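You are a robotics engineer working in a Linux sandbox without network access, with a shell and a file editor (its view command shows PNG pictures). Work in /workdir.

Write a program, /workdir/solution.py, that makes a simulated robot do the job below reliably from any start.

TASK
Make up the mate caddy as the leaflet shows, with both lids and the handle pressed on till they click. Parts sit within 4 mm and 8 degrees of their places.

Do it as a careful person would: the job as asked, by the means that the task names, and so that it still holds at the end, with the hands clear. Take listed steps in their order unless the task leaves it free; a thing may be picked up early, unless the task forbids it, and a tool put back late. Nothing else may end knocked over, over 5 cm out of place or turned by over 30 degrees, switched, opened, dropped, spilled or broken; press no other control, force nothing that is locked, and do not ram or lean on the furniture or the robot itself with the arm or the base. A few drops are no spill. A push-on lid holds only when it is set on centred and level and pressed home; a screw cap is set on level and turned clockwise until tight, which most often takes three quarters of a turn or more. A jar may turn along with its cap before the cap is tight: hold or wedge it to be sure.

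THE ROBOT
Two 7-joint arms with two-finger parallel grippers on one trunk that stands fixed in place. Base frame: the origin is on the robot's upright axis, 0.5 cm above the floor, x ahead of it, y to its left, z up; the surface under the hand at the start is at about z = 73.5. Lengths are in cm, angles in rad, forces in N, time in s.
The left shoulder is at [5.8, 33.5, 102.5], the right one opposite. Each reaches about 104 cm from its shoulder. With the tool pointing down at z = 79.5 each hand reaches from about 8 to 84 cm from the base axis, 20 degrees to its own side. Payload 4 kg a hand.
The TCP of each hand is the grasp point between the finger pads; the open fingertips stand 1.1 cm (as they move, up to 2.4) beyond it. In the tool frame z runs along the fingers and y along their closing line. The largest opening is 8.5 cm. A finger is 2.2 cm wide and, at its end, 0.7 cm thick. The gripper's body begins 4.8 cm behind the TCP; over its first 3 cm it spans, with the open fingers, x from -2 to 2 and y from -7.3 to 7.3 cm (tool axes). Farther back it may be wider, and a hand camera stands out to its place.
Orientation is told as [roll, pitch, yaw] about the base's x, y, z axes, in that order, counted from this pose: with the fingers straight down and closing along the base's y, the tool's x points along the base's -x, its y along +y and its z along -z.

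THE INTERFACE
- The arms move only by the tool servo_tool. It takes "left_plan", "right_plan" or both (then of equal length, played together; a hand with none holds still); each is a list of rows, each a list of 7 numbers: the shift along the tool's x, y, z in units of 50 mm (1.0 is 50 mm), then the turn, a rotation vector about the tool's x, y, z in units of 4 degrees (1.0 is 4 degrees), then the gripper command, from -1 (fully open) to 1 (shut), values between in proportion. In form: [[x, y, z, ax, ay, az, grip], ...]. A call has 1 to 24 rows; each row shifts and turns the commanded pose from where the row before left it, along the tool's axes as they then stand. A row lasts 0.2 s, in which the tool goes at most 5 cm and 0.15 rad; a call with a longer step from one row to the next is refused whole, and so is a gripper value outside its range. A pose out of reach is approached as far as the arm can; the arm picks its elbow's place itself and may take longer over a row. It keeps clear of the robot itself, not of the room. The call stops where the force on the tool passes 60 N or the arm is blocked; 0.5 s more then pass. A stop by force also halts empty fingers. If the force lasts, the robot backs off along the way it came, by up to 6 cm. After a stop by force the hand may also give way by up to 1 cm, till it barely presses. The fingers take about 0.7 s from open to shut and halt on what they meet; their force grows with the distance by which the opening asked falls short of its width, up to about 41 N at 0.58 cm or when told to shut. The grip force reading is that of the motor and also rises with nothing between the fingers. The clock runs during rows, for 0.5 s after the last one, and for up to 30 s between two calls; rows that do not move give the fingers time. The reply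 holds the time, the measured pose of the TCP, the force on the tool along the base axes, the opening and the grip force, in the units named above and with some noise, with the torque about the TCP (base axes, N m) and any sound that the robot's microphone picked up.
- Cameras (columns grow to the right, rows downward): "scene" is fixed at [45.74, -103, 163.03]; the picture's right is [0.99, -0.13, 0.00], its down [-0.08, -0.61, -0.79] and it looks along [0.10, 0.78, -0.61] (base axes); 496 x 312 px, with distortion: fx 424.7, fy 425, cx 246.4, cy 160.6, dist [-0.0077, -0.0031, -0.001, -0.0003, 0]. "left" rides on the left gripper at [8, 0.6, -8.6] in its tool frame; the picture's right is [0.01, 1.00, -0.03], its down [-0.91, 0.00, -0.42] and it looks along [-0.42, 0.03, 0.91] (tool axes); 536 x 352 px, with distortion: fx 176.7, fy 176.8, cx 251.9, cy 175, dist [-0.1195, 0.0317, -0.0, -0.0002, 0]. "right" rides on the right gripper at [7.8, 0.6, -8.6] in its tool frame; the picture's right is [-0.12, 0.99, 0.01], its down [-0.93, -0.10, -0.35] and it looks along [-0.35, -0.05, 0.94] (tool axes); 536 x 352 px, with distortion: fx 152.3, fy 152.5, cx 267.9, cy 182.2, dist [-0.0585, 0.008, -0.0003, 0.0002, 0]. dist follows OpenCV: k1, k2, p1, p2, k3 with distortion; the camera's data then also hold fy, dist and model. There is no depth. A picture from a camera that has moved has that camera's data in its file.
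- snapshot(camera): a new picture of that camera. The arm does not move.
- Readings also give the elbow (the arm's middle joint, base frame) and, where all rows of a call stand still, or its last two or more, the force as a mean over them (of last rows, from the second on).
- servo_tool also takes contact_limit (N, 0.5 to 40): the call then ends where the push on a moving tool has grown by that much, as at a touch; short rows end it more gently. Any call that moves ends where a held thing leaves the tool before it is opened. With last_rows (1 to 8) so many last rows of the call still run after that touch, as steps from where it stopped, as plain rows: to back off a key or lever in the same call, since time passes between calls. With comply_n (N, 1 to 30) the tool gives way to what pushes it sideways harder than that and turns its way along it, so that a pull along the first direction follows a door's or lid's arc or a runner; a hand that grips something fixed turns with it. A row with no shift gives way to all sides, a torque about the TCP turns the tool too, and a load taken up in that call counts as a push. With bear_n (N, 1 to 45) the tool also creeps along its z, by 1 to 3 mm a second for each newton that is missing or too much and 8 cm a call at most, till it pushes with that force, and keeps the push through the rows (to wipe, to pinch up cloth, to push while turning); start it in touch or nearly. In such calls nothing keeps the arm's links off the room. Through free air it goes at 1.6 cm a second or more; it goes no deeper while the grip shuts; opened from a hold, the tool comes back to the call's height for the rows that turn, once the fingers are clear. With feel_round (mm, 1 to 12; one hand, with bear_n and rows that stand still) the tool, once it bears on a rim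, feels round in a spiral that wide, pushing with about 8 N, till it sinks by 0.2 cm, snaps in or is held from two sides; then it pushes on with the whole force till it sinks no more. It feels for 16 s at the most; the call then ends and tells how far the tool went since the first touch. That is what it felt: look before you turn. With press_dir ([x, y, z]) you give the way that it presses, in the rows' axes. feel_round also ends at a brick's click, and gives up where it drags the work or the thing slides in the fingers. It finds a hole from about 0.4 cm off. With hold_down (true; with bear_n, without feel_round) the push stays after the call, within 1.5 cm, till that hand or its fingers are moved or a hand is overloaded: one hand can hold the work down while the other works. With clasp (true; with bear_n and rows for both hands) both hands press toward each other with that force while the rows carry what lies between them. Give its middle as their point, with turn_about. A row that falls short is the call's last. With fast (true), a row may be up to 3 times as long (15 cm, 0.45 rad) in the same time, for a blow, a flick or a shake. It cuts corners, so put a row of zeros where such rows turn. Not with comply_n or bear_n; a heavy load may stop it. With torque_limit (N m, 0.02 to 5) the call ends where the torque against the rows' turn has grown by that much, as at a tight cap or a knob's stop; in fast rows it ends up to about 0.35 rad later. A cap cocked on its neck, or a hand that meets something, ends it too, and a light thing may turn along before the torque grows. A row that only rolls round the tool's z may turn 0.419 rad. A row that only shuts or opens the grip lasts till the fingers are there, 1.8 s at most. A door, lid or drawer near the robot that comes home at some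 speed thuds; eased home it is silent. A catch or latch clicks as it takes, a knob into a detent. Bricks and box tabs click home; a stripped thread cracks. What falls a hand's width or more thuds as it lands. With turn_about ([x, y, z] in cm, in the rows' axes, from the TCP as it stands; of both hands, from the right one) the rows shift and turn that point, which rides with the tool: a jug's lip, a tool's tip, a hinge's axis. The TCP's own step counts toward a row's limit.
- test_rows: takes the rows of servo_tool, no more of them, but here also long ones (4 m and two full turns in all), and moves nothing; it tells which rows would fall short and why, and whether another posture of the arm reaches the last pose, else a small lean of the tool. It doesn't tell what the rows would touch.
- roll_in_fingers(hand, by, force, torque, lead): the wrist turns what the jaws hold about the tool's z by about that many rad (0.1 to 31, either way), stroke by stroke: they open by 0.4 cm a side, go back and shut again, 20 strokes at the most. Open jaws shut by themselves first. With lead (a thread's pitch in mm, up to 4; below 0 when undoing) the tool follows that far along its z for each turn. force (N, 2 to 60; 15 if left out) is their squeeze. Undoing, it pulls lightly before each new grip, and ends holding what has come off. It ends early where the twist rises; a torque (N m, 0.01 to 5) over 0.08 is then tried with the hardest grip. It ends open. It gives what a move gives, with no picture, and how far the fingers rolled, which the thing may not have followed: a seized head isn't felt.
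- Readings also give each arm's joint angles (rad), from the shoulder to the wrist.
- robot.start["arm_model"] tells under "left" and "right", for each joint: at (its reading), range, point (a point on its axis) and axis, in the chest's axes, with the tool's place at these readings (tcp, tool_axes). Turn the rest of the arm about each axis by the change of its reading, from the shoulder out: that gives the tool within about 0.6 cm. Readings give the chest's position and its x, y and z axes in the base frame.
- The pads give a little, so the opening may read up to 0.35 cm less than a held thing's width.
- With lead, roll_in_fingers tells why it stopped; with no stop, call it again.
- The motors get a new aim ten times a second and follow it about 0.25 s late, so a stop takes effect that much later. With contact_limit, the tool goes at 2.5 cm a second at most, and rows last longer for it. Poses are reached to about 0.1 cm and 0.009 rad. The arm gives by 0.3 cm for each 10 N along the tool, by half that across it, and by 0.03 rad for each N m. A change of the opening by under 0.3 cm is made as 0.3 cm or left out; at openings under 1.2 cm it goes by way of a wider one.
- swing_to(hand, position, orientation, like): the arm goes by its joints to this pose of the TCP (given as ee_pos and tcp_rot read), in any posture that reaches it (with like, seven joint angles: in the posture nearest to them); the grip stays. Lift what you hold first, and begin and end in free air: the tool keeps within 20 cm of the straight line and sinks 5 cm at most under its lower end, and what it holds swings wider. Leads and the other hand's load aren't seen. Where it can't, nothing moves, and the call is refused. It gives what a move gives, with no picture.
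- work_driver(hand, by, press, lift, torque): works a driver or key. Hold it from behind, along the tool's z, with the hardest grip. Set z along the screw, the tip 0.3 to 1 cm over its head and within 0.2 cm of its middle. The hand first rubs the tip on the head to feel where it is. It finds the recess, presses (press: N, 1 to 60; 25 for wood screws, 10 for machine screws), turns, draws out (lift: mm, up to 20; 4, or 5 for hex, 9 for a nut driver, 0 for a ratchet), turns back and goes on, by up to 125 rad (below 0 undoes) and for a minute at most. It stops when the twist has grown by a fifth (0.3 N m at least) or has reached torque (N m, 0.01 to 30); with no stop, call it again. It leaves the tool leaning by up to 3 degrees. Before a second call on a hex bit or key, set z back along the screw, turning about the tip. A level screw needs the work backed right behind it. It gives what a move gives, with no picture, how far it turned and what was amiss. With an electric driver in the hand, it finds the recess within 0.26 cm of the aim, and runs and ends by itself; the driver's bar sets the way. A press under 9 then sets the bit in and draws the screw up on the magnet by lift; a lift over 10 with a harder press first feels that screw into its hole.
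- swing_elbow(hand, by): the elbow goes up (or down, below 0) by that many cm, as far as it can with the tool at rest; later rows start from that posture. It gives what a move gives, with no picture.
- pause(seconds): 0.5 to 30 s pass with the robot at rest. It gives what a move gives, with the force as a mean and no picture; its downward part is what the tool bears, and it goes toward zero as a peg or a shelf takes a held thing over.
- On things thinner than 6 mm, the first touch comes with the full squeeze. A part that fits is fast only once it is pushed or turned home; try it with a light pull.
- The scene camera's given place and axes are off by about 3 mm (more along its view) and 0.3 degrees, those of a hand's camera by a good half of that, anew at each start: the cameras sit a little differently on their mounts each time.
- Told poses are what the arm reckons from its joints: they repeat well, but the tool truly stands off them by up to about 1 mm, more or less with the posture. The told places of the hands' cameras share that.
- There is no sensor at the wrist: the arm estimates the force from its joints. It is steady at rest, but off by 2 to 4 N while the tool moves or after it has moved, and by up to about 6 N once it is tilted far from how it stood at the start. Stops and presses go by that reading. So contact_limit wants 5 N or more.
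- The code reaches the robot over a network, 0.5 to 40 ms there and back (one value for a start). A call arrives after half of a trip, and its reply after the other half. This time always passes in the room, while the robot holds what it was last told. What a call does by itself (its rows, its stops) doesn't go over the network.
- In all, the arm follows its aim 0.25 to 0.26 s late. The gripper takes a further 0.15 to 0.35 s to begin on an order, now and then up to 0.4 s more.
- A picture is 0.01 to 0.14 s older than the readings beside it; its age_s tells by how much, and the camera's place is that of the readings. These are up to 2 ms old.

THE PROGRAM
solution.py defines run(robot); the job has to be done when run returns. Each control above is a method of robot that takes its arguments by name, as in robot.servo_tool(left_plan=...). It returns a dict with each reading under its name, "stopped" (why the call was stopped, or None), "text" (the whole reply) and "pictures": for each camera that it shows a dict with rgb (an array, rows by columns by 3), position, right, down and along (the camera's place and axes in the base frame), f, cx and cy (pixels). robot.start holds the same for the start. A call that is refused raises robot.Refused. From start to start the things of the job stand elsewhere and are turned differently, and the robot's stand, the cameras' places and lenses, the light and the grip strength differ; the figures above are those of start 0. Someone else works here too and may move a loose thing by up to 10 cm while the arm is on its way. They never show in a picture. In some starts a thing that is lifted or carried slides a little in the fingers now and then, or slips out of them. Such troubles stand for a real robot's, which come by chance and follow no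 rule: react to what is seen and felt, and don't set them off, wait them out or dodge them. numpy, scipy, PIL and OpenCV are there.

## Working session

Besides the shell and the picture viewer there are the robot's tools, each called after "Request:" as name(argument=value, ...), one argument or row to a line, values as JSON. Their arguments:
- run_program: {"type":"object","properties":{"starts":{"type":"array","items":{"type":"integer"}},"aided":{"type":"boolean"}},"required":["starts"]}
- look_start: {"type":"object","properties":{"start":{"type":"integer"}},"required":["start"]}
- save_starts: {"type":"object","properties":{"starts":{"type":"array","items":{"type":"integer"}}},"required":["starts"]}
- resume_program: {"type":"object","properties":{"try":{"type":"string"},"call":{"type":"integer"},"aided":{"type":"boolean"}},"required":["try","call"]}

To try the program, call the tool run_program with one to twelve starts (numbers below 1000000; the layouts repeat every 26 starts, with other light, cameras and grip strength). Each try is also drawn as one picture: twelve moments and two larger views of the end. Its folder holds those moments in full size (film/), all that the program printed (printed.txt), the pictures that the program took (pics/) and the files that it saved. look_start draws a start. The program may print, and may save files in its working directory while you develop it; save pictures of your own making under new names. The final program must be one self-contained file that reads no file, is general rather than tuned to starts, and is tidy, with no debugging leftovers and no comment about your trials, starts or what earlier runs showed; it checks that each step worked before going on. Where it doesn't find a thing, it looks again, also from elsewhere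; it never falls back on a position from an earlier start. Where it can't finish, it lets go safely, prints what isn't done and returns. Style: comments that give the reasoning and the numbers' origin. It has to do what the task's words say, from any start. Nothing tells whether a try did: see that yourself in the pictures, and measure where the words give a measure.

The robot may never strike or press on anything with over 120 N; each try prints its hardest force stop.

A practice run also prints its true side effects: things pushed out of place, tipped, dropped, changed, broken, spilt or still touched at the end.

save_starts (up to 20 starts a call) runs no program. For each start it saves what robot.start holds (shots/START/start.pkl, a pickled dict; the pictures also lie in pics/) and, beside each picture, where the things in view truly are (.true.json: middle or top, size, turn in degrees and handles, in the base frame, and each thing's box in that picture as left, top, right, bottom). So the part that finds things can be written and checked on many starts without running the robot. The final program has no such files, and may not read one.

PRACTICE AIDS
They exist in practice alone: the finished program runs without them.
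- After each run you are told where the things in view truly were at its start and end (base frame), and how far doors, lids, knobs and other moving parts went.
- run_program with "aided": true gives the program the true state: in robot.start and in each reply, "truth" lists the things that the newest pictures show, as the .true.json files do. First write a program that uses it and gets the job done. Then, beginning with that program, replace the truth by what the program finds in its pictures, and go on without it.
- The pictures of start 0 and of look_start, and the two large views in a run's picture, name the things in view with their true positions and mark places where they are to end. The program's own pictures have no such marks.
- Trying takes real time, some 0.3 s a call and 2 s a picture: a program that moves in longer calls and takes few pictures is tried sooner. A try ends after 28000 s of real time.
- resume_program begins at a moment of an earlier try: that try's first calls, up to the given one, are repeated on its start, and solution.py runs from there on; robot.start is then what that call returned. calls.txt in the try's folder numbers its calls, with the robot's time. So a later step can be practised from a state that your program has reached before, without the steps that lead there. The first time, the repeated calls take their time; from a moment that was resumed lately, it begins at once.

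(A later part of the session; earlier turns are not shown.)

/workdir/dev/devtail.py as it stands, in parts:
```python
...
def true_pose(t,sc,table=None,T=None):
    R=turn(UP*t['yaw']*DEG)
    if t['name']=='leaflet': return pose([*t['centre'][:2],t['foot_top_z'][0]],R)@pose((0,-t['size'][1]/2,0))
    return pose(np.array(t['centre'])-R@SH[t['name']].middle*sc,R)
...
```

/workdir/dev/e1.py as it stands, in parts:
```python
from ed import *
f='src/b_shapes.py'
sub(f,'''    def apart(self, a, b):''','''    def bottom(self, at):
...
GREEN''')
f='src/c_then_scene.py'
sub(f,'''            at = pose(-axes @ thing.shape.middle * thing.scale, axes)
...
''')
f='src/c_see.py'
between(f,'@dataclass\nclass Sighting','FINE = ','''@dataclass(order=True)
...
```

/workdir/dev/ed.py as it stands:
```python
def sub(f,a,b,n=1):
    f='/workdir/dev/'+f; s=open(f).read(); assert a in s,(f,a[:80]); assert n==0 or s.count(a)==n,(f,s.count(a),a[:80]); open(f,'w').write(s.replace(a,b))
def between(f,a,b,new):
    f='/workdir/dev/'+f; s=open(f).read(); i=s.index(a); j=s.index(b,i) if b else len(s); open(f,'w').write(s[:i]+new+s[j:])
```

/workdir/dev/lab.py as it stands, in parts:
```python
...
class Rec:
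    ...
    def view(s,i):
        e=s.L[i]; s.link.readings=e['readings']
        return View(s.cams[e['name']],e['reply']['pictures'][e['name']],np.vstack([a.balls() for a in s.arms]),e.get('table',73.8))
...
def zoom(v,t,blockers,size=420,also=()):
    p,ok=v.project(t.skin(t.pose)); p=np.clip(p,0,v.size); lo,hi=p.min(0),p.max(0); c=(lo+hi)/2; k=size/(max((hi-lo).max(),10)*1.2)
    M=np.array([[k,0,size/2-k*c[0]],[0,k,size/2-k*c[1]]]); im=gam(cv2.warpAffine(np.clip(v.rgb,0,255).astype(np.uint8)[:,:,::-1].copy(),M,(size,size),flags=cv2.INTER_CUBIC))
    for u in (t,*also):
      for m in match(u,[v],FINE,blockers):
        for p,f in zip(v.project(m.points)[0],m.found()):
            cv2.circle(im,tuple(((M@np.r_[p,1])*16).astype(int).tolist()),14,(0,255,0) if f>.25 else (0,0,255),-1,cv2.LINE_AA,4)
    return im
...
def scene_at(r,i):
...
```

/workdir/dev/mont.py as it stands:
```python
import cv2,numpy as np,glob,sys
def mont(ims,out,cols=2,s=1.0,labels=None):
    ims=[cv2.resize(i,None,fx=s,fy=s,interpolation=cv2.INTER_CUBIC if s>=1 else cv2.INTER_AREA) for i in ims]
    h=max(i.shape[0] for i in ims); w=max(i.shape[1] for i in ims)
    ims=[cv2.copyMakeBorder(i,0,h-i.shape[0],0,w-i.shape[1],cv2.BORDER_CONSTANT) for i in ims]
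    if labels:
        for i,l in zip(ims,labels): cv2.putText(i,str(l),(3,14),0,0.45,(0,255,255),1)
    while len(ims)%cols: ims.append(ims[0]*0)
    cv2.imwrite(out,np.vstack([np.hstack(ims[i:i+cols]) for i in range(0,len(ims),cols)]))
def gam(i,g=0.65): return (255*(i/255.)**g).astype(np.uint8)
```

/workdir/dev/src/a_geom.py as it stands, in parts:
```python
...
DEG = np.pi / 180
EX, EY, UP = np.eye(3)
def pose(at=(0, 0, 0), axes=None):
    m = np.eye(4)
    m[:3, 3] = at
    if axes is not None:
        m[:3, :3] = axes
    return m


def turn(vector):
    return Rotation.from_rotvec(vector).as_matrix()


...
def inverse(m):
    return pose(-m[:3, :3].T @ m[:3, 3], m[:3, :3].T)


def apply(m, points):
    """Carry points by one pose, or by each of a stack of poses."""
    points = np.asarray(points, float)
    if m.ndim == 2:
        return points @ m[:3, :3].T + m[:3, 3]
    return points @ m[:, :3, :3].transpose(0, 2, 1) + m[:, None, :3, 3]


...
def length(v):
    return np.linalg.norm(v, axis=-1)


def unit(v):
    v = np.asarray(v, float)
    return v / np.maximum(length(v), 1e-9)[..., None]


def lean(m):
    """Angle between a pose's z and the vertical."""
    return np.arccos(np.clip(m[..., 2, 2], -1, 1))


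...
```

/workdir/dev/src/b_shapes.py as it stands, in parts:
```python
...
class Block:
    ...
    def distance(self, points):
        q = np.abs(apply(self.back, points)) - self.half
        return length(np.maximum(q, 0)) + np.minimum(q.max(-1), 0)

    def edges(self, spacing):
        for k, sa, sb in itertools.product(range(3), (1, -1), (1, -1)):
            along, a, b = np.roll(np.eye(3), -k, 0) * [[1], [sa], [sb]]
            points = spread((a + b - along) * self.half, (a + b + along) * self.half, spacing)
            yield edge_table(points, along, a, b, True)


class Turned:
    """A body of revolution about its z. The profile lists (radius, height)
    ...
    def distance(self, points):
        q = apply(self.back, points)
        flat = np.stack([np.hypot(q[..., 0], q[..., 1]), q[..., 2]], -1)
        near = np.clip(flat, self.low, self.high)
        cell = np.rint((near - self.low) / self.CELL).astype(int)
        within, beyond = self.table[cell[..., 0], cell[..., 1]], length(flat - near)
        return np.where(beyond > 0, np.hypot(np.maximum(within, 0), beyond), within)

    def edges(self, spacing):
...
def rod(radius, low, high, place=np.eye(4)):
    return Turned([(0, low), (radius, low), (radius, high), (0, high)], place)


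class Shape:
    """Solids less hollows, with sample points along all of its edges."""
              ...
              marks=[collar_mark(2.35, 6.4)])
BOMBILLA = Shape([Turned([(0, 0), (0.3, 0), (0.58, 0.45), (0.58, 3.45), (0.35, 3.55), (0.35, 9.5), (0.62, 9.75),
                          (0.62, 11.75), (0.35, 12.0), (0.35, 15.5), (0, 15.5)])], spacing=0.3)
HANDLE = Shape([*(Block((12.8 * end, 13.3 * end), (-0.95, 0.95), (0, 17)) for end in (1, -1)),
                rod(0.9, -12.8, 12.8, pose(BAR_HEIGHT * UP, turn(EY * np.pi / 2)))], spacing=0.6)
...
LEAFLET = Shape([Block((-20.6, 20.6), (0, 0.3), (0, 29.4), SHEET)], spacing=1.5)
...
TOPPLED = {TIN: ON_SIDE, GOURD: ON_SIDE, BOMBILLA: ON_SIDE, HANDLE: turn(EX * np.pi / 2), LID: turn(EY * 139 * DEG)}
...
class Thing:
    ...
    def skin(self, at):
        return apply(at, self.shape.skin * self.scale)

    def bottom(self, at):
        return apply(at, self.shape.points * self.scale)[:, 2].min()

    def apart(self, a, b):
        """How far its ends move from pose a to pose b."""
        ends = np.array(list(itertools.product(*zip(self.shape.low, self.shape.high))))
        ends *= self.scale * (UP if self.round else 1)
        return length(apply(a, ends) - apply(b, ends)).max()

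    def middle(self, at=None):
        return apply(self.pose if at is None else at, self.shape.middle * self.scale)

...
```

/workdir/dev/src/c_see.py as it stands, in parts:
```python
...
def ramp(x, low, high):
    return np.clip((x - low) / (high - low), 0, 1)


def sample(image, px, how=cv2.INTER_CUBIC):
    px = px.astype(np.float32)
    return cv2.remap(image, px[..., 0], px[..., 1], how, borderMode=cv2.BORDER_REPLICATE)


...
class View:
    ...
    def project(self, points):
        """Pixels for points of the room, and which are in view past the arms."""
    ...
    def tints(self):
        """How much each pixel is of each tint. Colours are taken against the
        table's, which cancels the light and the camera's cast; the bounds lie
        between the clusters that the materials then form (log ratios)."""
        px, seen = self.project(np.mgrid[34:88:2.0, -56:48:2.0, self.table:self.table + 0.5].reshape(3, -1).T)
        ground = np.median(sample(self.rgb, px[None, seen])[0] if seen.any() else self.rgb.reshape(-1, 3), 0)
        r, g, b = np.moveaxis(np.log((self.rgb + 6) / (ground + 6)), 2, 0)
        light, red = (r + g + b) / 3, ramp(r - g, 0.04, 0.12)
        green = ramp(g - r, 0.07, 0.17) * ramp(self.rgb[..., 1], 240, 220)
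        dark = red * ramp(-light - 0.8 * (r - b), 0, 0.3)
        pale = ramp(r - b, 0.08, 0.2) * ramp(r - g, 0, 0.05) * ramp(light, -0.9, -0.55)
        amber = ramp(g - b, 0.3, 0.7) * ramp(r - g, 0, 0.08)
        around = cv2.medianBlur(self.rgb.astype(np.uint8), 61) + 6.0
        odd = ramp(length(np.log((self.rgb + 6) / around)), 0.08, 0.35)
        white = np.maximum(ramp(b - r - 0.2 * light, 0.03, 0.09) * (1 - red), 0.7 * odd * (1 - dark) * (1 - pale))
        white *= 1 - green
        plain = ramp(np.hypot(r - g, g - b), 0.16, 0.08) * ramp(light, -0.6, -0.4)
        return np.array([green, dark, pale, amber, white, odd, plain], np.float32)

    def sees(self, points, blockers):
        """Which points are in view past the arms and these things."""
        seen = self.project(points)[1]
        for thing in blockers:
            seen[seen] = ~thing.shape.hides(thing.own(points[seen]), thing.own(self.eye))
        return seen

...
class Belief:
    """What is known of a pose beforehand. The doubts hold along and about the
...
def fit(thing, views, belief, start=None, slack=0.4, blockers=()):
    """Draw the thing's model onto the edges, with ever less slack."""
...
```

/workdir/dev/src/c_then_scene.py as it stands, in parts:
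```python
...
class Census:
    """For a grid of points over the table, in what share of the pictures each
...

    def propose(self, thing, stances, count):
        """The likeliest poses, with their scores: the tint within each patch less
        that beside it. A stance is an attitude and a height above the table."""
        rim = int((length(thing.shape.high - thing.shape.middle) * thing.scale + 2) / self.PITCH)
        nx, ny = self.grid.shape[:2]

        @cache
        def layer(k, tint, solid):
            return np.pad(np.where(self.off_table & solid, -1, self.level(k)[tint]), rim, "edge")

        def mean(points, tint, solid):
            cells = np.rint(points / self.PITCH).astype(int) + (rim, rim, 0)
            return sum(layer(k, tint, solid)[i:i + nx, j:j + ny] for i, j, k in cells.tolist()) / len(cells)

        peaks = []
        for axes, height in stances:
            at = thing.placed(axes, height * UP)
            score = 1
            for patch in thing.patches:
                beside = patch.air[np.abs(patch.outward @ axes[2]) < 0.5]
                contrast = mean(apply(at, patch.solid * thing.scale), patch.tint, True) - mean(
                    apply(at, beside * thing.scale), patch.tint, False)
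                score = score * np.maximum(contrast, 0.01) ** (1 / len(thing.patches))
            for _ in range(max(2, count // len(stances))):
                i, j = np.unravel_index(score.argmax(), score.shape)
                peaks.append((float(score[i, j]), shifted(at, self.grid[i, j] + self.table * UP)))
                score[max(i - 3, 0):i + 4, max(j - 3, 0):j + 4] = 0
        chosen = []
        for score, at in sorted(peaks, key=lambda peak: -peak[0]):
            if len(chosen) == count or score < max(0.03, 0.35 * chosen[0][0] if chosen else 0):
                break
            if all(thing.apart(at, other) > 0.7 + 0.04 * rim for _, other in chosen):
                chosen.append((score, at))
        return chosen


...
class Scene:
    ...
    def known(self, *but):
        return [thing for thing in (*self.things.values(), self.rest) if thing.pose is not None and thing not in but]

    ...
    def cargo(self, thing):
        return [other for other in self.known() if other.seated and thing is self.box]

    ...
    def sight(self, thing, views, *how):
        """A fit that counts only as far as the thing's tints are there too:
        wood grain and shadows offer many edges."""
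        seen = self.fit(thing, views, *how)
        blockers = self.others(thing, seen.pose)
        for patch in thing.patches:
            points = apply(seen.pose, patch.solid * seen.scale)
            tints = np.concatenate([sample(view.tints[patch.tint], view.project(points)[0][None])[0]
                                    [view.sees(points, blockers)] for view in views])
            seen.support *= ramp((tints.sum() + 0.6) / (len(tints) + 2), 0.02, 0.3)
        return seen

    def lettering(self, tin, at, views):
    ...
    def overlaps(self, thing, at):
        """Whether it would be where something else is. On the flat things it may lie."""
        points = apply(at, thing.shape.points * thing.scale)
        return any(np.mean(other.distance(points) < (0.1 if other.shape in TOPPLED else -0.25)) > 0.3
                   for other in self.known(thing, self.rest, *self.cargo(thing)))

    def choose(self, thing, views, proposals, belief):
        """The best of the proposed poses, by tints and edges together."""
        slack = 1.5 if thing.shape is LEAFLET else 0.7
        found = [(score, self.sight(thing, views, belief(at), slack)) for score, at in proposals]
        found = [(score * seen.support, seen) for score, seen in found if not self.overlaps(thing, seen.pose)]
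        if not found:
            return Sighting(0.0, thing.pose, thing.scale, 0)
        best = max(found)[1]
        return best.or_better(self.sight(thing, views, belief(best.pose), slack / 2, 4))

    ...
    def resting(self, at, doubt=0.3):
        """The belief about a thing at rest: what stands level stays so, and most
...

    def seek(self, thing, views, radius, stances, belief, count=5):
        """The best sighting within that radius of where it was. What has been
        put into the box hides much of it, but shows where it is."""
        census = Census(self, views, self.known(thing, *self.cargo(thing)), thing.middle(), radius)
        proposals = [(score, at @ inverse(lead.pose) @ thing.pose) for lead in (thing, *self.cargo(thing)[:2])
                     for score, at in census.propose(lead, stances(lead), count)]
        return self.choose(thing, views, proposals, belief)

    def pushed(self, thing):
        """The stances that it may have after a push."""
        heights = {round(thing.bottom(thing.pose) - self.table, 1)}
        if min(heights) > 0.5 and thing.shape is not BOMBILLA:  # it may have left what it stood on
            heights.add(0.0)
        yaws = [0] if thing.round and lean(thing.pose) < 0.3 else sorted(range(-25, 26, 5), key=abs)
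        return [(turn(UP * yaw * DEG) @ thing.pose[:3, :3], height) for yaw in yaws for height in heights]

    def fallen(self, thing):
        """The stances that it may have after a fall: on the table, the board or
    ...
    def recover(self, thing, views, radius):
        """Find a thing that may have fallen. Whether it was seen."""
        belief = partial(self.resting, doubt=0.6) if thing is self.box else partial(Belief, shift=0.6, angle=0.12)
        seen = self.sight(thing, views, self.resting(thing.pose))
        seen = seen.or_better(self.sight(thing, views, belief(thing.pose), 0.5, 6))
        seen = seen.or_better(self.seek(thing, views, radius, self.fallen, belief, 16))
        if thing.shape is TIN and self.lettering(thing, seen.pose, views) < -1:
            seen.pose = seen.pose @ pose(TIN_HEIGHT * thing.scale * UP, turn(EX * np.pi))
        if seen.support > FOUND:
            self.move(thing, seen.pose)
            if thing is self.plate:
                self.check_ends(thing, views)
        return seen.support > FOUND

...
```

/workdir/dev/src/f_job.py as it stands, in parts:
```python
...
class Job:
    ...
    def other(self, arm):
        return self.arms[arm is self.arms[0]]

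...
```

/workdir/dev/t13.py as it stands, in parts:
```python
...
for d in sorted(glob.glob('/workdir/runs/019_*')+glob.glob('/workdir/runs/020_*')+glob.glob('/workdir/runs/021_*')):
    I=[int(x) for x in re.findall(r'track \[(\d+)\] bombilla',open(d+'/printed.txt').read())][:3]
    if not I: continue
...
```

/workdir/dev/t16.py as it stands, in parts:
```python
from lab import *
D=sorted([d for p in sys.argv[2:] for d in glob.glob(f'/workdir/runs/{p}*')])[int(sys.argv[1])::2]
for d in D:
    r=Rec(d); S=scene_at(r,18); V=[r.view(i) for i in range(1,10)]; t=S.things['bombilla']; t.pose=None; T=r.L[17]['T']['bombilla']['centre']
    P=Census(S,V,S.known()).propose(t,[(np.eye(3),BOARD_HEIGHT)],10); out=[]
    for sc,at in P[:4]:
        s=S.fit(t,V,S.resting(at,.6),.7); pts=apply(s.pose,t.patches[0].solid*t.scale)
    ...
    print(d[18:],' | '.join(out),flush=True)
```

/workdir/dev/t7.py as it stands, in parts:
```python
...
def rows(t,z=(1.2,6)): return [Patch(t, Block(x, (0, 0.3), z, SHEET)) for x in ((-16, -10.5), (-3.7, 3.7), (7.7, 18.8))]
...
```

View /tmp/a.png

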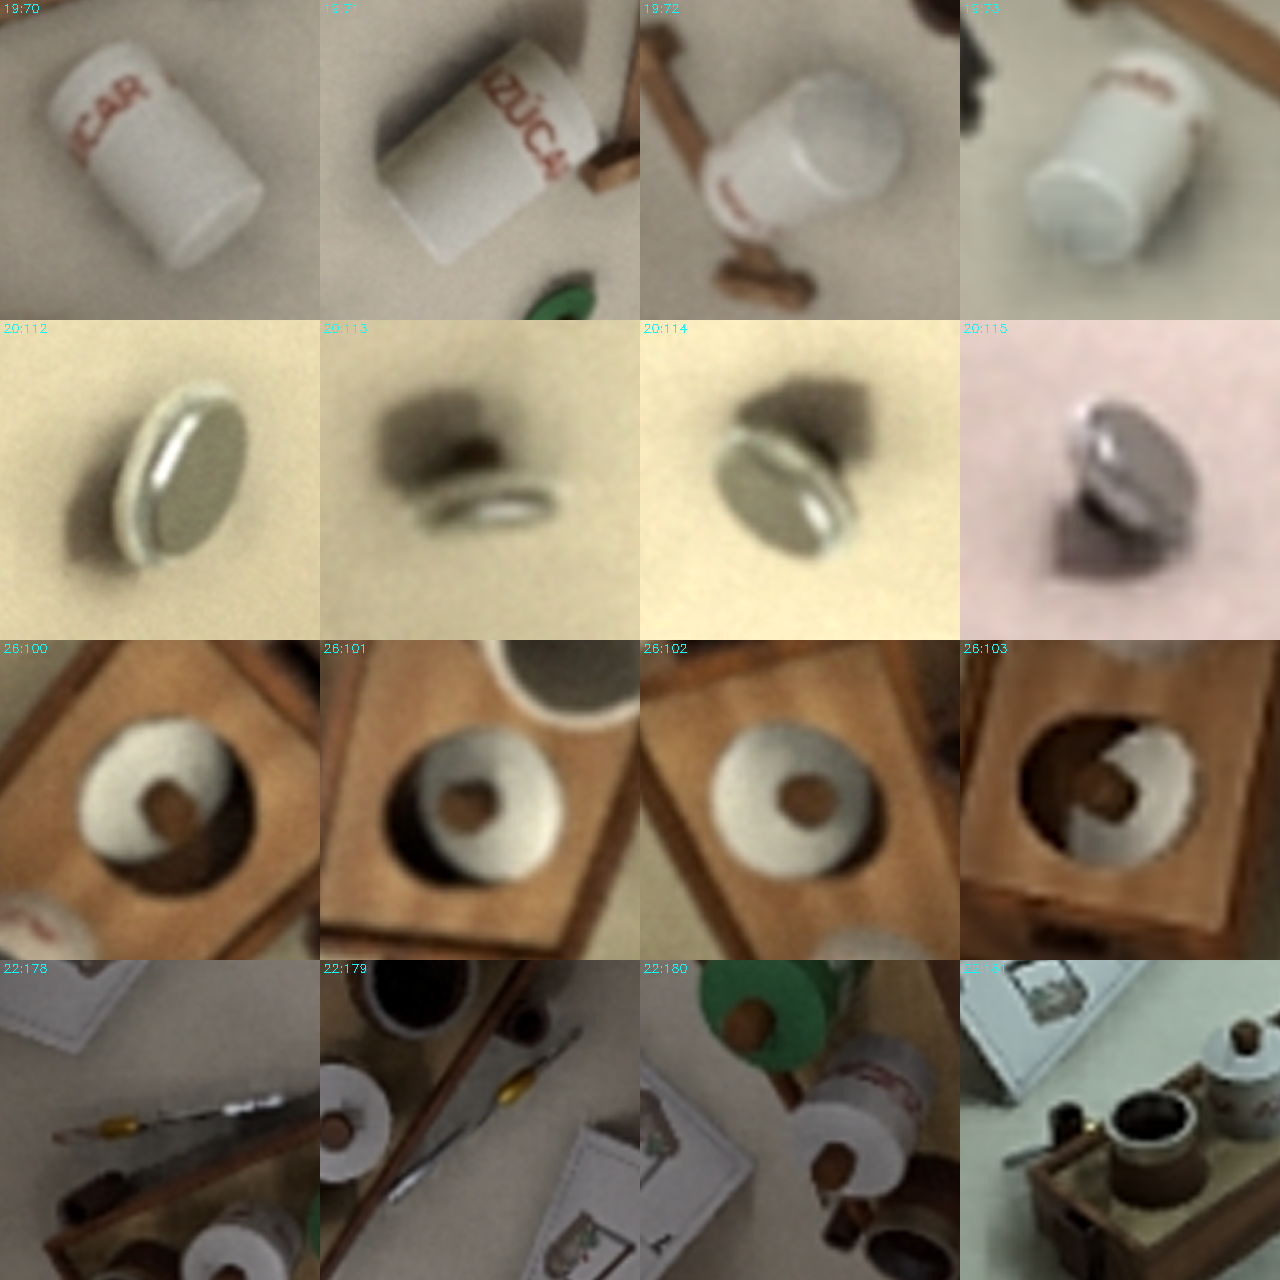

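```bash
cd /workdir/dev; cat > t17.py <<'E'
from lab import *
for d,n,i in (('021_start19','sugar tin',73),('021_start20','sugar tin lid',115),('021_start26','sugar tin lid',103),('021_start22','bombilla',181)):
    r=Rec(d); S=scene_at(r,i); V=[r.view(k) for k in range(i-3,i+1)]; t=S.things[n]; T=r.L[i]['T'][n]; best=[]
    for yaw in range(0,360,10):
        R=turn(UP*yaw*DEG)@turn(EY*T['tilt']*DEG); at=pose(T['centre']-R@t.shape.middle*t.scale,R)
        best.append(S.fit(t,V,Belief(at,.1,.1),.4))
    b=max(best); s=S.sight(t,V,Belief(b.pose,.1,.05)); print(d,n,T['tilt'],'fit',round(b.support,2),b.count,'sight',round(s.support,2),'height',round(t.bottom(b.pose)-S.table,2),'overlap',S.overlaps(t,b.pose))
    C=Census(S,V,S.known(t),t.middle(),30); P=C.propose(t,S.fallen(t),200)
    print(len(P),[(k,round(sc,2),round(t.apart(at,b.pose),1)) for k,(sc,at) in enumerate(P) if k<2 or t.apart(at,b.pose)<2.5][:8])
    for patch in t.patches:
        pts=apply(b.pose,patch.solid*t.scale); air=apply(b.pose,patch.air*t.scale)
        print('  tint',patch.tint,[(round(float(sample(v.tints[patch.tint],v.project(pts)[0][None]).mean()),2),round(float(sample(tt[patch.tint],v.project(pts)[0][None]).mean()),2),round(float(sample(tt[patch.tint],v.project(air)[0][None]).mean()),2)) for v,tt in C.views])
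E
export OMP_NUM_THREADS=1 OPENBLAS_NUM_THREADS=1; python t17.py
```

```text
021_start19 sugar tin 90 fit 0.29 462 sight 0.3 height -0.02 overlap False
200 [(0, 0.3, np.float64(20.9)), (1, 0.28, np.float64(20.8)), (136, 0.21, np.float64(1.8)), (157, 0.21, np.float64(1.0))]
  tint 4 [(0.43, 0.43, 0.31), (0.55, 0.55, 0.36), (0.51, 0.51, 0.28), (0.59, 0.59, 0.39)]
021_start20 sugar tin lid 140 fit 0.23 865 sight 0.12 height 0.04 overlap False
200 [(0, 0.34, np.float64(2.1)), (1, 0.3, np.float64(1.2)), (5, 0.27, np.float64(1.6)), (6, 0.27, np.float64(2.3)), (18, 0.23, np.float64(2.4)), (23, 0.22, np.float64(2.4)), (41, 0.19, np.float64(2.4))]
  tint 4 [(0.97, 0.97, 0.4), (0.85, 0.85, 0.32), (0.96, 0.96, 0.44), (0.87, 0.87, 0.41)]
  tint 1 [(0.0, 0.0, 0.03), (0.54, 0.54, 0.06), (0.06, 0.06, 0.03), (0.06, 0.06, 0.05)]
021_start26 sugar tin lid 49 fit 0.49 563 sight 0.49 height 0.87 overlap False
200 [(0, 0.36, np.float64(32.6)), (1, 0.31, np.float64(34.4))]
  tint 4 [(0.82, 0.82, 0.22), (0.77, 0.77, 0.2), (0.83, 0.83, 0.25), (0.68, 0.68, 0.17)]
  tint 1 [(0.95, 0.0, 0.0), (0.91, 0.0, 0.0), (0.94, 0.0, 0.0), (0.97, 0.0, 0.0)]
021_start22 bombilla 90 fit 0.23 329 sight 0.25 height -0.23 overlap False
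200 [(0, 0.41, np.float64(39.4)), (1, 0.4, np.float64(39.2))]
  tint 3 [(0.73, 0.73, 0.05), (0.74, 0.74, 0.05), (0.0, 0.0, 0.02), (0.1, 0.1, 0.02)]
  tint 5 [(0.93, 0.93, 0.63), (0.91, 0.91, 0.45), (0.99, 0.99, 0.86), (0.94, 0.94, 0.89)]
```

```bash
cd /workdir/dev; python - <<'E'
from ed import *
sub('src/c_then_scene.py','''    def propose(self, thing, stances, count):
        """The likeliest poses, with their scores: the tint within each patch less
        that beside it. A stance is an attitude and a height above the table."""''','''    def propose(self, thing, stances, count, possible=lambda thing, at: True):
        """The likeliest poses, a few at each of several places, with their scores:
        the tint within each patch less that beside it. All but the first patch
        may be hidden. A stance is an attitude and a height above the table."""''')
sub('src/c_then_scene.py','''                score = score * np.maximum(contrast, 0.01) ** (1 / len(thing.patches))
            for _ in range(max(2, count // len(stances))):''','''                score = score * np.maximum(contrast, 0.01 if patch is thing.patches[0] else 0.06)
            score = score ** (1 / len(thing.patches))
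            for _ in range(max(2, count // 8, count // len(stances))):''')
sub('src/c_then_scene.py','''                score[max(i - 3, 0):i + 4, max(j - 3, 0):j + 4] = 0
''','''                score[max(i - 4, 0):i + 5, max(j - 4, 0):j + 5] = 0
''')
sub('src/c_then_scene.py','''            if len(chosen) == count or score < max(0.03, 0.35 * chosen[0][0] if chosen else 0):
                break
            if all(thing.apart(at, other) > 0.7 + 0.04 * rim for _, other in chosen):
                chosen.append((score, at))
''','''            if len(chosen) == count or score < max(0.03, 0.3 * chosen[0][0] if chosen else 0):
                break
            near = [other for _, other in chosen if length(thing.middle(at - other)) < 3]
            if len(near) < 6 and all(thing.apart(at, other) > 0.7 + 0.04 * rim for other in near) and possible(thing, at):
                chosen.append((score, at))
''')
sub('src/c_then_scene.py','''            tints = np.concatenate([sample(view.tints[patch.tint], view.project(points)[0][None])[0]
                                    [view.sees(points, blockers)] for view in views])
            seen.support *= ramp((tints.sum() + 0.6) / (len(tints) + 2), 0.02, 0.3)
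''','''            tints = np.concatenate([sample(view.tints[patch.tint], view.project(points)[0][None])[0]
                                    [view.sees(points, blockers)] for view in views])
            tints = np.sort(tints)[len(tints) // 2:]  # from some sides the thing hides the patch itself
            seen.support *= ramp((tints.sum() + 0.7) / (len(tints) + 2), 0.03, 0.35)
''')
sub('src/c_then_scene.py','''    def choose(self''','''    def could_rest(self, thing, at):
        """Whether it could stay in that pose: squarely on the table, leaning on
        something, or on top of something other than the steep leaflet."""
        low = thing.bottom(at) < self.table + 0.5
        if low and min(abs(lean(at) - a) for a in (0, np.pi, lean(TOPPLED.get(thing.shape, np.eye(3))))) < 0.15:
            return not self.overlaps(thing, at)
        gaps = [other.distance(thing.skin(at)).min() for other in self.known(thing) if low or other.shape is not LEAFLET]
        return min(gaps) < 0.8 and not self.overlaps(thing, at)

    def choose(self''')
between('src/c_then_scene.py','    def seek(','    def pushed(','''    def seek(self, thing, views, radius, stances, belief, count=5):
        """The best sighting within that radius of where it was. What has been
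        put into the box hides much of it, but shows where it is."""
        census = Census(self, views, self.known(thing, *self.cargo(thing)), thing.middle(), radius)
        proposals = census.propose(thing, stances(thing), count, self.could_rest)
        proposals += [(score, at @ inverse(lead.pose) @ thing.pose) for lead in self.cargo(thing)[:2]
                      for score, at in census.propose(lead, stances(lead), count)]
        return self.choose(thing, views, proposals, belief)

''')
sub('src/c_then_scene.py','self.fallen, belief, 16))','self.fallen, belief, 48))')
E
cat > t18.py <<'E'
from lab import *
import re
D=sorted([d for p in sys.argv[2:] for d in glob.glob(f'/workdir/runs/{p}*')]); C=[]
for d in D:
    P=open(d+'/printed.txt').read()
    C+=[(d,m.group(2),int(m.group(1))) for m in re.finditer(r'slipped out of the fingers.*?RECOVER \[(\d+)\] ([a-z ]+):',P,re.S)]
for d,n,i in C[int(sys.argv[1])::2]:
    r=Rec(d); S=scene_at(r,i); k=i-1
    while r.L[k]['name']!='scene': k-=1
    V=[r.view(j) for j in range(k+1,i+1)]; t=S.things[n]; T=r.L[i]['T'][n]; sup=[]
    f=S.choose
    def g(t,*a): s=f(t,*a); sup.append(s); return s
    S.choose=g; t0=time.time(); ok=S.recover(t,V,30); e=length(t.middle()-T['centre'])
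    print(d[14:],i,n,ok,f'{sup[0].support:.2f} err {e:.2f} lean {lean(t.pose)/DEG:.0f}/{T["tilt"]} cpu {time.time()-t0:.0f}','' if ok and e<.35 and abs(lean(t.pose)/DEG-T['tilt'])<5 else 'BAD',flush=True)
E
cat > par.sh <<'E'
export OMP_NUM_THREADS=1 OPENBLAS_NUM_THREADS=1; s=$1; shift; (python $s 0 "$@" > /tmp/o0 2>&1 & python $s 1 "$@" > /tmp/o1 2>&1; wait); cat /tmp/o0 /tmp/o1 | sort
E
sh par.sh t18.py 019 020 021 022
```

```text
019_start8 29 well plate True 0.37 err 0.13 lean 0/0 cpu 5 
020_start12 141 yerba tin lid True 0.41 err 0.10 lean 1/0 cpu 1 
020_start12 43 yerba tin True 0.46 err 0.30 lean 87/90 cpu 3 
021_start14 29 well plate True 0.52 err 0.07 lean 20/20 cpu 6 
021_start14 55 yerba tin True 0.53 err 0.06 lean 91/90 cpu 2 
021_start14 81 sugar tin True 0.35 err 0.34 lean 87/90 cpu 3 
021_start15 159 caddy handle True 0.45 err 0.10 lean 110/110 cpu 8 
021_start15 43 yerba tin True 0.55 err 0.19 lean 1/0 cpu 3 
021_start15 97 sugar tin lid True 0.46 err 0.08 lean 1/0 cpu 2 
021_start18 121 sugar tin lid True 0.55 err 0.13 lean 0/0 cpu 4 
021_start18 147 mate gourd True 0.50 err 0.13 lean 94/95 cpu 3 
021_start18 41 well plate True 0.51 err 0.09 lean 45/45 cpu 6 
021_start18 67 yerba tin True 0.37 err 0.03 lean 53/53 cpu 3 
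021_start19 43 yerba tin True 0.52 err 0.10 lean 90/90 cpu 3 
021_start19 73 sugar tin True 0.26 err 0.16 lean 87/90 cpu 3 
021_start20 115 sugar tin lid True 0.21 err 0.12 lean 140/140 cpu 4 
021_start20 49 yerba tin True 0.50 err 0.09 lean 88/90 cpu 2 
021_start21 138 bombilla False 0.15 err 18.25 lean 0/70 cpu 6 BAD
021_start21 28 well plate True 0.50 err 0.08 lean 6/7 cpu 6 
021_start21 96 sugar tin lid True 0.58 err 0.14 lean 0/0 cpu 3 
021_start22 119 sugar tin lid True 0.50 err 0.10 lean 1/0 cpu 3 
021_start22 181 bombilla True 0.28 err 26.11 lean 98/90 cpu 5 BAD
021_start22 57 sugar tin True 0.28 err 0.14 lean 87/90 cpu 3 
021_start23 39 well plate True 0.36 err 0.08 lean 12/12 cpu 5 
021_start23 49 well plate True 0.36 err 0.06 lean 12/12 cpu 6 
021_start23 89 sugar tin True 0.24 err 0.13 lean 87/90 cpu 3 
021_start24 29 well plate True 0.43 err 0.12 lean 1/0 cpu 5 
021_start24 69 sugar tin True 0.31 err 0.29 lean 91/90 cpu 3 
021_start25 29 well plate True 0.40 err 0.09 lean 46/46 cpu 5 
021_start26 103 sugar tin lid True 0.48 err 0.14 lean 49/49 cpu 4 
021_start26 49 yerba tin True 0.44 err 0.20 lean 2/0 cpu 2 
022_start22 165 bombilla True 0.23 err 0.15 lean 2/0 cpu 6 
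```

```bash
cd /workdir/dev; cat > t19.py <<'E'
from lab import *
ims=[]
for d,n,i in (('021_start21','bombilla',138),('021_start22','bombilla',181)):
    r=Rec(d); S=scene_at(r,i); V=[r.view(k) for k in range(i-3,i+1)]; t=S.things[n]; T=r.L[i]['T'][n]; best=[]
    for yaw in range(0,360,10):
        R=turn(UP*yaw*DEG)@turn(EY*T['tilt']*DEG); at=pose(T['centre']-R@t.shape.middle*t.scale,R)
        best.append(S.fit(t,V,Belief(at,.1,.1),.4))
    b=max(best); s=S.sight(t,V,Belief(b.pose,.1,.05)); print(d,T['centre'],t.middle(),T['tilt'],'fit',round(b.support,2),b.count,'sight',round(s.support,2),'height',round(t.bottom(b.pose)-S.table,2),'rest',S.could_rest(t,b.pose))
    C=Census(S,V,S.known(t),t.middle(),30); P=C.propose(t,S.fallen(t),48,S.could_rest)
    print([(round(sc,2),int(t.apart(at,b.pose))) for k,(sc,at) in enumerate(P)])
    print('true score',[(round(sc,2),int(t.apart(at,b.pose))) for sc,at in Census(S,V,S.known(t),t.middle(b.pose),12).propose(t,[(b.pose[:3,:3],max(0,t.bottom(b.pose)-S.table))],2)])
    S.recover(t,V,30); ims+=[zoom(v,t,S.known(S.rest),320) for v in V]; t.pose=b.pose; ims+=[zoom(v,t,S.known(S.rest),320) for v in V]
ims=ims[4:]
cv2.imwrite('/tmp/a.png',np.vstack([np.hstack(ims[k:k+4]) for k in range(0,len(ims),4)]))
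E
export OMP_NUM_THREADS=1 OPENBLAS_NUM_THREADS=1; python t19.py
```

```text
021_start21 [46.3, -4.1, 77.9] [49.84  2.65 94.49] 70 fit 0.15 592 sight 0.16 height 0.01 rest True
[(0.36, 1), (0.33, 20), (0.31, 2), (0.29, 4), (0.29, 3), (0.29, 1), (0.28, 21), (0.28, 20), (0.28, 6), (0.28, 21), (0.27, 20), (0.25, 7), (0.25, 22), (0.23, 22), (0.22, 40), (0.22, 40), (0.22, 21), (0.22, 20), (0.21, 43), (0.21, 10), (0.21, 44), (0.2, 4), (0.2, 21), (0.2, 42), (0.2, 44), (0.2, 39), (0.2, 44), (0.2, 40), (0.19, 9), (0.19, 21), (0.19, 43), (0.19, 45), (0.19, 37), (0.19, 42), (0.19, 39), (0.19, 41), (0.19, 39), (0.19, 42), (0.18, 20), (0.18, 31), (0.18, 19), (0.18, 40), (0.18, 42), (0.18, 13), (0.18, 40), (0.17, 15), (0.17, 23), (0.17, 40)]
true score [(0.31, 0), (0.12, 12)]
021_start22 [78.8, -13.0, 74.7] [ 74.05 -16.26  89.19] 90 fit 0.23 329 sight 0.25 height -0.23 rest True
[(0.41, 39), (0.4, 39), (0.39, 46), (0.39, 45), (0.39, 39), (0.39, 47), (0.38, 39), (0.38, 46), (0.38, 47), (0.38, 47), (0.37, 45), (0.35, 47), (0.35, 45), (0.34, 42), (0.34, 38), (0.33, 40), (0.33, 40), (0.33, 42), (0.33, 47), (0.32, 34), (0.32, 49), (0.31, 35), (0.31, 40), (0.31, 39), (0.31, 45), (0.31, 49), (0.31, 52), (0.29, 40), (0.29, 28), (0.29, 41), (0.29, 40), (0.29, 40), (0.29, 34), (0.28, 42), (0.28, 31), (0.28, 41), (0.28, 38), (0.28, 47), (0.28, 28), (0.28, 37), (0.28, 39), (0.28, 35), (0.27, 49), (0.27, 36), (0.27, 36), (0.27, 40), (0.27, 33), (0.26, 37)]
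true score [(0.25, 0), (0.09, 9)]
```

View /tmp/a.png

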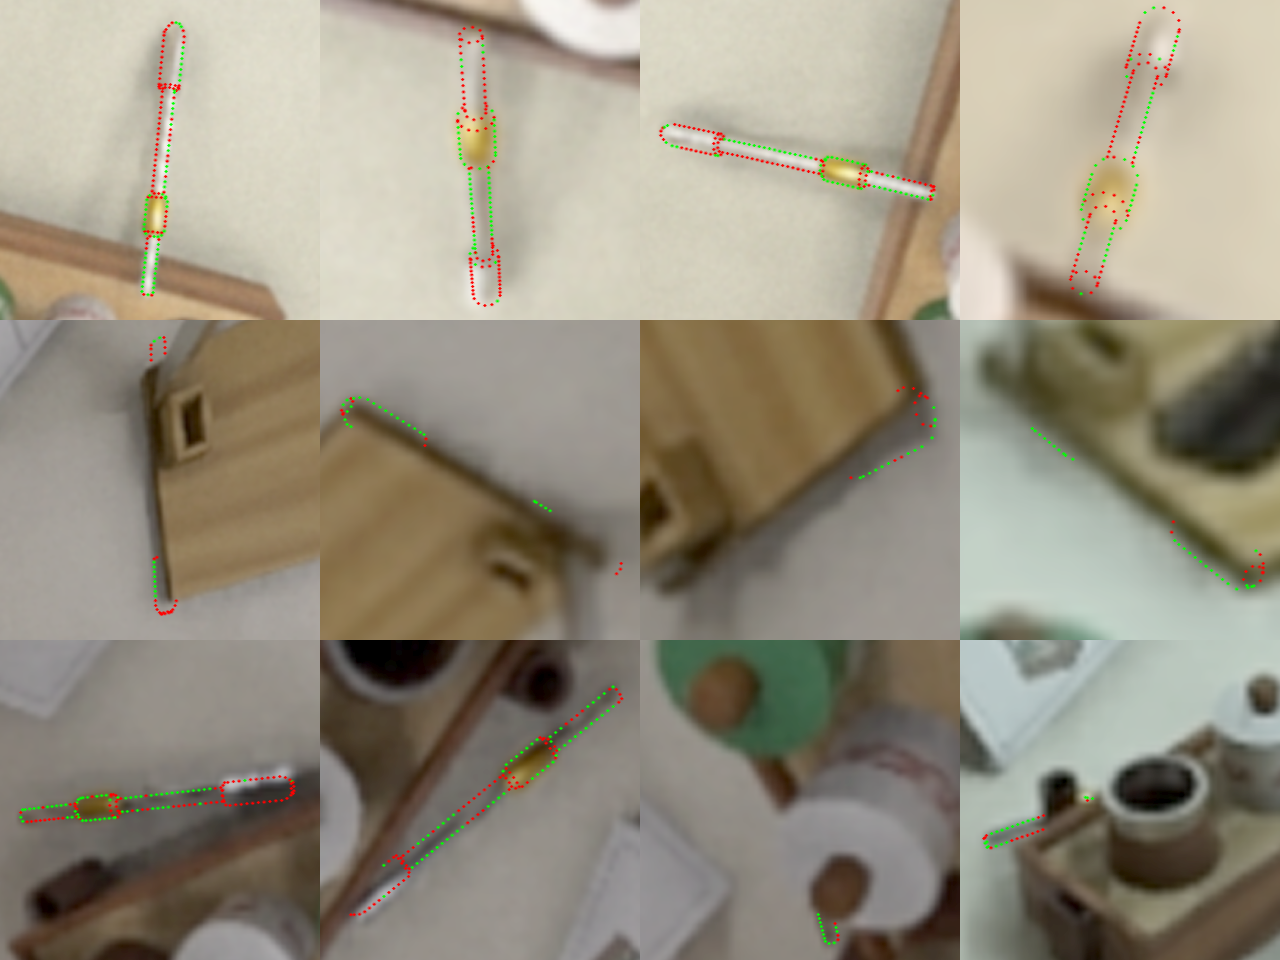

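```bash
cd /workdir/dev; cat > t20.py <<'E'
from lab import *
# mean straightened picture of the bombilla from side views
acc=[]
for d in sorted(glob.glob('/workdir/runs/02[01]_*')):
    r=Rec(d); best=[]
    for i in range(18,len(r.L)):
        e=r.L[i]
        if e['name']=='scene' or 'bombilla' not in e['fresh'] or e['T']['bombilla']['tilt']>0: continue
        pic=e['reply']['pictures'][e['name']]; w=np.array(e['T']['bombilla']['centre'])+3*UP-pic['position']
        if unit(w)@pic['along']>.6 and abs(unit(w)[2])<.75: best.append((length(w),i))
    for dist,i in sorted(best)[:1]:
        S=scene_at(r,i); v=r.view(i); at=true_pose(r.L[i]['T']['bombilla'],r.sc); side=unit(np.cross(UP,v.eye-at[:3,3]))
        z,x=np.mgrid[16.5:-.5:-.02,-1.6:1.6:.02]; P=at[:3,3]+r.sc*(z[...,None]*UP+x[...,None]*side)
        im=gam(np.clip(sample(v.rgb,v.project(P)[0]),0,255).astype(np.uint8)[:,:,::-1].copy())
        for s in(1,-1): cv2.polylines(im,[np.array([[(1.6+s*a)/.02,(16.5-b)/.02] for a,b in BOMBILLA.solids[0].profile],np.int32)],False,(0,0,255),1)
        acc.append((dist,im))
acc.sort(key=lambda a:a[0]); print([round(a[0]) for a in acc[:8]])
cv2.imwrite('/tmp/a.png',np.hstack([a[1] for a in acc[:8]]))
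E
export OMP_NUM_THREADS=1 OPENBLAS_NUM_THREADS=1; python t20.py
```

```text
[12, 12, 13, 16, 18, 18, 22, 23]
```

View /tmp/a.png

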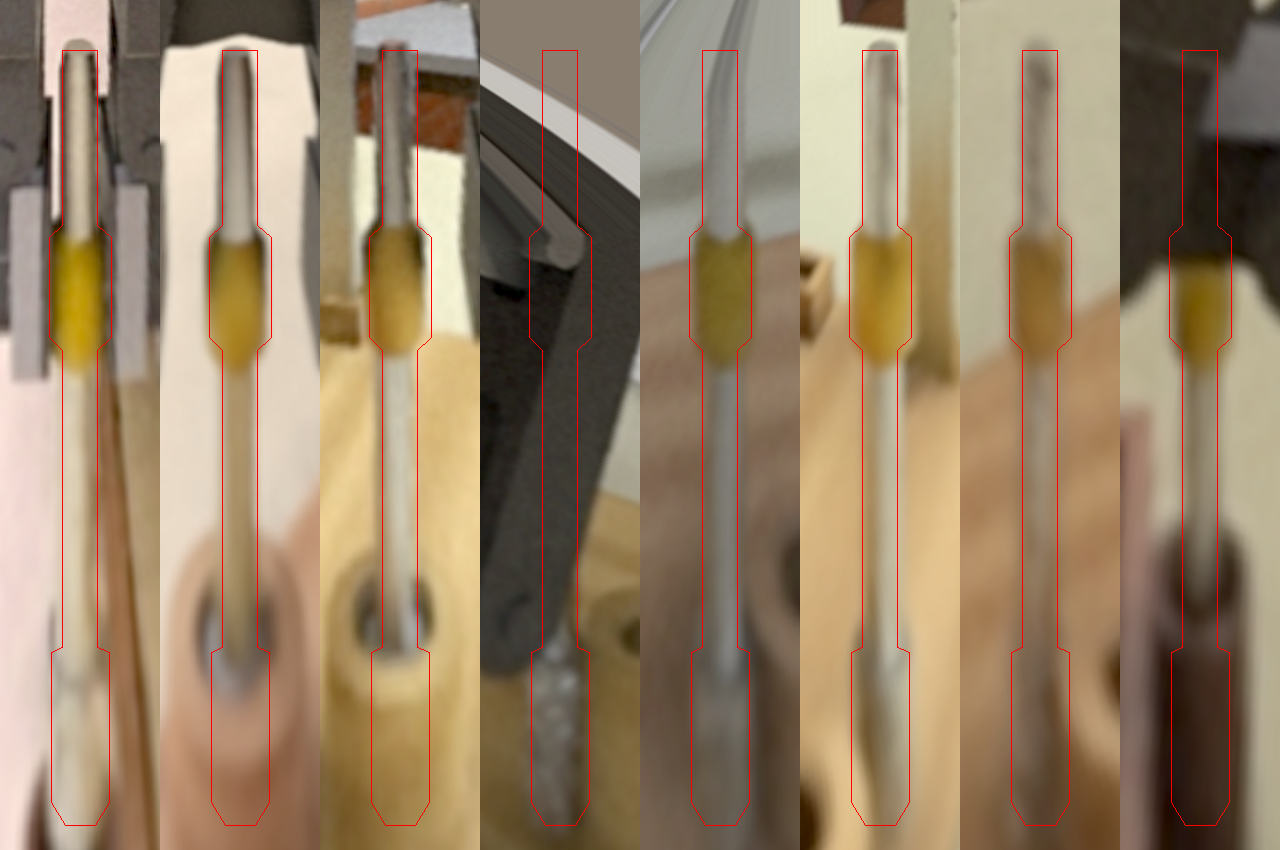

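```bash
cd /workdir/dev; cat > t21.py <<'E'
from lab import *
import re
def make(rs,rg,dense,smooth,rf=.58):
    prof=[(0,0),(.3,0),(rf,.45),(rf,3.3),(rs,3.55),(rs,9.5),(rg,9.75),(rg,11.75),(rs,12),(rs,15.5),(0,15.5)]
    if smooth: prof=[(0,0),(.3,0),(rf,.45),(rf,3.2),(rs,3.65),(rs,9.4),(rg,9.85),(rg,11.6),(rg-.1,11.85),(rs,12),(rs,15.5),(0,15.5)]
    marks=[e for e in rod(rg,9.85,11.6).edges(dense) if not e[0,12]] if dense else []
    return Shape([Turned(prof)],spacing=.3,marks=marks)
M={'old':BOMBILLA,'a':make(.32,.6,0,0),'b':make(.3,.57,0,0,.55),'c':make(.32,.6,0,1),'d':make(.32,.6,.1,1),'e':make(.35,.62,.1,1)}
res={}
for d in sorted(glob.glob('/workdir/runs/02[01]_*'))[int(sys.argv[1])::2]:
    r=Rec(d); I=[int(x) for x in re.findall(r'track \[(\d+)\] bombilla',open(d+'/printed.txt').read())][:2]
    for tag,i,J in [('survey',18,range(1,10))]+[('take',i,(i-1,i)) for i in I]:
        S=scene_at(r,i); V=[r.view(j) for j in J]; t=S.things['bombilla']; T=r.L[i]['T']['bombilla']; at=true_pose(T,r.sc)
        for k,m in M.items():
            t.shape=m; s=S.fit(t,V,S.resting(at)); res.setdefault((tag,k),[]).append((s.support,length((t.middle(s.pose)-T['centre'])[:2])))
for k,v in res.items(): v=np.array(v); print(k,v.mean(0).round(3).tolist(),np.sort(v[:,0])[:3],np.sort(v[:,1])[-3:])
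E
sh par.sh t21.py
```

```text
('survey', 'a') [0.226, 0.084] [0.14 0.14 0.19] [0.12 0.12 0.13]
('survey', 'a') [0.233, 0.098] [0.14 0.19 0.2 ] [0.16 0.18 0.18]
('survey', 'b') [0.221, 0.096] [0.14 0.14 0.19] [0.13 0.15 0.18]
('survey', 'b') [0.228, 0.093] [0.12 0.2  0.21] [0.14 0.17 0.17]
('survey', 'c') [0.255, 0.087] [0.15 0.16 0.22] [0.12 0.13 0.13]
('survey', 'c') [0.261, 0.099] [0.14 0.22 0.23] [0.16 0.17 0.19]
('survey', 'd') [0.329, 0.085] [0.22 0.23 0.27] [0.11 0.11 0.21]
('survey', 'd') [0.336, 0.082] [0.21 0.29 0.29] [0.13 0.14 0.15]
('survey', 'e') [0.328, 0.081] [0.21 0.23 0.28] [0.11 0.11 0.17]
('survey', 'e') [0.338, 0.085] [0.22 0.29 0.29] [0.13 0.14 0.15]
('survey', 'old') [0.226, 0.081] [0.13 0.14 0.21] [0.11 0.12 0.14]
('survey', 'old') [0.232, 0.098] [0.13 0.18 0.2 ] [0.16 0.16 0.17]
('take', 'a') [0.19, 0.133] [0.08 0.11 0.14] [0.14 0.37 0.37]
('take', 'a') [0.209, 0.118] [0.11 0.13 0.13] [0.22 0.31 0.47]
('take', 'b') [0.186, 0.135] [0.06 0.1  0.14] [0.18 0.31 0.33]
('take', 'b') [0.198, 0.107] [0.11 0.11 0.12] [0.23 0.28 0.41]
('take', 'c') [0.215, 0.108] [0.1  0.12 0.17] [0.14 0.15 0.17]
('take', 'c') [0.228, 0.083] [0.1  0.1  0.13] [0.15 0.15 0.18]
('take', 'd') [0.278, 0.104] [0.17 0.19 0.21] [0.13 0.16 0.18]
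('take', 'd') [0.288, 0.103] [0.1  0.12 0.12] [0.14 0.16 0.35]
('take', 'e') [0.288, 0.098] [0.18 0.2  0.22] [0.12 0.12 0.18]
('take', 'e') [0.299, 0.105] [0.11 0.13 0.13] [0.16 0.18 0.3 ]
('take', 'old') [0.196, 0.119] [0.09 0.1  0.14] [0.13 0.33 0.38]
('take', 'old') [0.218, 0.132] [0.13 0.13 0.13] [0.28 0.45 0.47]
```

```bash
cd /workdir/dev; python - <<'E'
from ed import *
between('src/b_shapes.py','BOMBILLA = Shape','HANDLE = Shape','''# Its steel mirrors what is round it, so the outline of its amber grip is made to count four times.
BOMBILLA = Shape([Turned([(0, 0), (0.3, 0), (0.58, 0.45), (0.58, 3.2), (0.35, 3.65), (0.35, 9.4), (0.62, 9.85),
                          (0.62, 11.6), (0.52, 11.85), (0.35, 12.0), (0.35, 15.5), (0, 15.5)])], spacing=0.3,
                 marks=[rows for rows in rod(0.62, 9.85, 11.6).edges(0.1) if not rows[0, 12]])
''')
sub('src/c_see.py','''        amber = ramp(g - b, 0.3, 0.7) * ramp(r - g, 0, 0.08)
''','''        spots = cv2.morphologyEx(g - b, cv2.MORPH_TOPHAT, np.ones((15, 15)))  # wood is yellow too, but wider
        amber = ramp(g - b, 0.25, 0.6) * ramp(r - g, 0, 0.08) * ramp(spots, 0.08, 0.3)
''')
sub('src/c_then_scene.py','''            seen.support *= ramp((tints.sum() + 0.7) / (len(tints) + 2), 0.03, 0.35)
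''','''            if len(tints) > 2 or patch is thing.patches[0]:
                seen.support *= ramp(tints.sum() / (len(tints) + 2), 0.03, 0.35)
''')
E
sh par.sh t18.py 021 022 | grep 'bombilla\|BAD'; sh par.sh t16.py 020 021 | cut -c1-80
```

```text
021_start21 138 bombilla True 0.25 err 0.07 lean 68/70 cpu 6 
021_start22 181 bombilla True 0.24 err 32.51 lean 130/90 cpu 5 BAD
022_start22 165 bombilla True 0.34 err 0.14 lean 1/0 cpu 6 
  out.append(f'{sc:.2f} e{length(t.middle(at)-T):.1f}>{length(t.middle(s.pose)-T
  ret = ret.dtype.type(ret / rcount)
/workdir/dev/t16.py:9: RuntimeWarning: Mean of empty slice.
start0 0.29 e0.3>0.08 s0.37 a0.63 | 0.11 e68.4>67.75 s0.10 a0.07 | 0.09 e41.2>41
start1 0.27 e0.2>0.01 s0.34 a0.62 | 0.17 e17.0>18.77 s0.38 a-0.02 | 0.14 e61.4>6
start10 0.29 e0.3>0.12 s0.41 a0.43 | 0.10 e12.4>14.36 s0.09 a0.02 | 0.09 e39.9>3
start11 0.35 e0.2>0.15 s0.42 a0.59
start12 0.32 e0.1>0.16 s0.23 a0.58 | 0.16 e41.6>40.74 s0.14 a0.04 | 0.15 e93.5>9
start13 0.33 e0.2>0.07 s0.39 a0.81 | 0.15 e13.4>13.11 s0.22 a0.16 | 0.13 e18.7>1
start14 0.32 e0.2>0.09 s0.38 a0.65 | 0.16 e39.2>39.31 s0.01 a0.33 | 0.14 e82.1>8
start15 0.37 e0.4>0.13 s0.34 a0.67 | 0.12 e71.0>71.05 s-0.00 a0.19
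start18 0.44 e0.2>0.10 s0.31 a0.77 | 0.16 e35.8>35.29 s0.04 a0.82 | 0.15 e34.6>3
start19 0.26 e0.3>0.09 s0.28 a0.66 | 0.12 e44.6>44.22 s0.03 a0.22 | 0.11 e40.1>4
start2 0.29 e0.2>0.08 s0.36 a0.53 | 0.11 e6.6>7.88 s0.04 a0.15 | 0.10 e17.8>18.3
start20 0.32 e0.2>0.03 s0.35 a0.59 | 0.15 e72.0>71.87 s0.03 a0.61 | 0.12 e46.2>4
start21 0.38 e0.2>0.12 s0.33 a0.79 | 0.12 e45.2>45.10 s0.03 a0.26
start22 0.31 e0.2>0.14 s0.37 a0.70 | 0.10 e4.8>4.22 s0.02 a0.28 | 0.10 e12.3>13.
start23 0.30 e0.4>0.16 s0.22 a0.56 | 0.14 e17.3>18.67 s0.14 a-0.01 | 0.11 e11.4>
start24 0.30 e0.1>0.12 s0.36 a0.69 | 0.14 e31.5>31.25 s0.02 a0.42 | 0.14 e30.2>2
start25 0.31 e0.5>0.20 s0.30 a0.70 | 0.14 e102.1>101.28 s0.08 a0.61 | 0.14 e100.
start26 0.35 e0.2>0.09 s0.29 a0.76 | 0.13 e33.6>34.97 s0.03 a0.25 | 0.12 e52.5>5
start3 0.25 e0.2>0.11 s0.34 a0.54 | 0.12 e90.6>90.42 s0.03 a0.11 | 0.11 e11.9>11
start4 0.30 e0.1>0.11 s0.38 a0.68 | 0.13 e70.4>69.60 s0.03 a0.25 | 0.10 e89.2>88
start5 0.36 e0.5>0.09 s0.31 a0.83
start6 0.22 e0.3>0.14 s0.22 a0.50 | 0.10 e33.7>33.61 s0.03 a0.24 | 0.10 e31.3>31
start7 0.29 e0.4>0.07 s0.42 a0.59 | 0.16 e107.6>107.41 s0.06 a0.64 | 0.15 e106.9
start9 0.33 e0.1>0.08 s0.29 a0.80 | 0.18 e65.5>64.69 s0.07 a0.39 | 0.17 e94.3>93
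```

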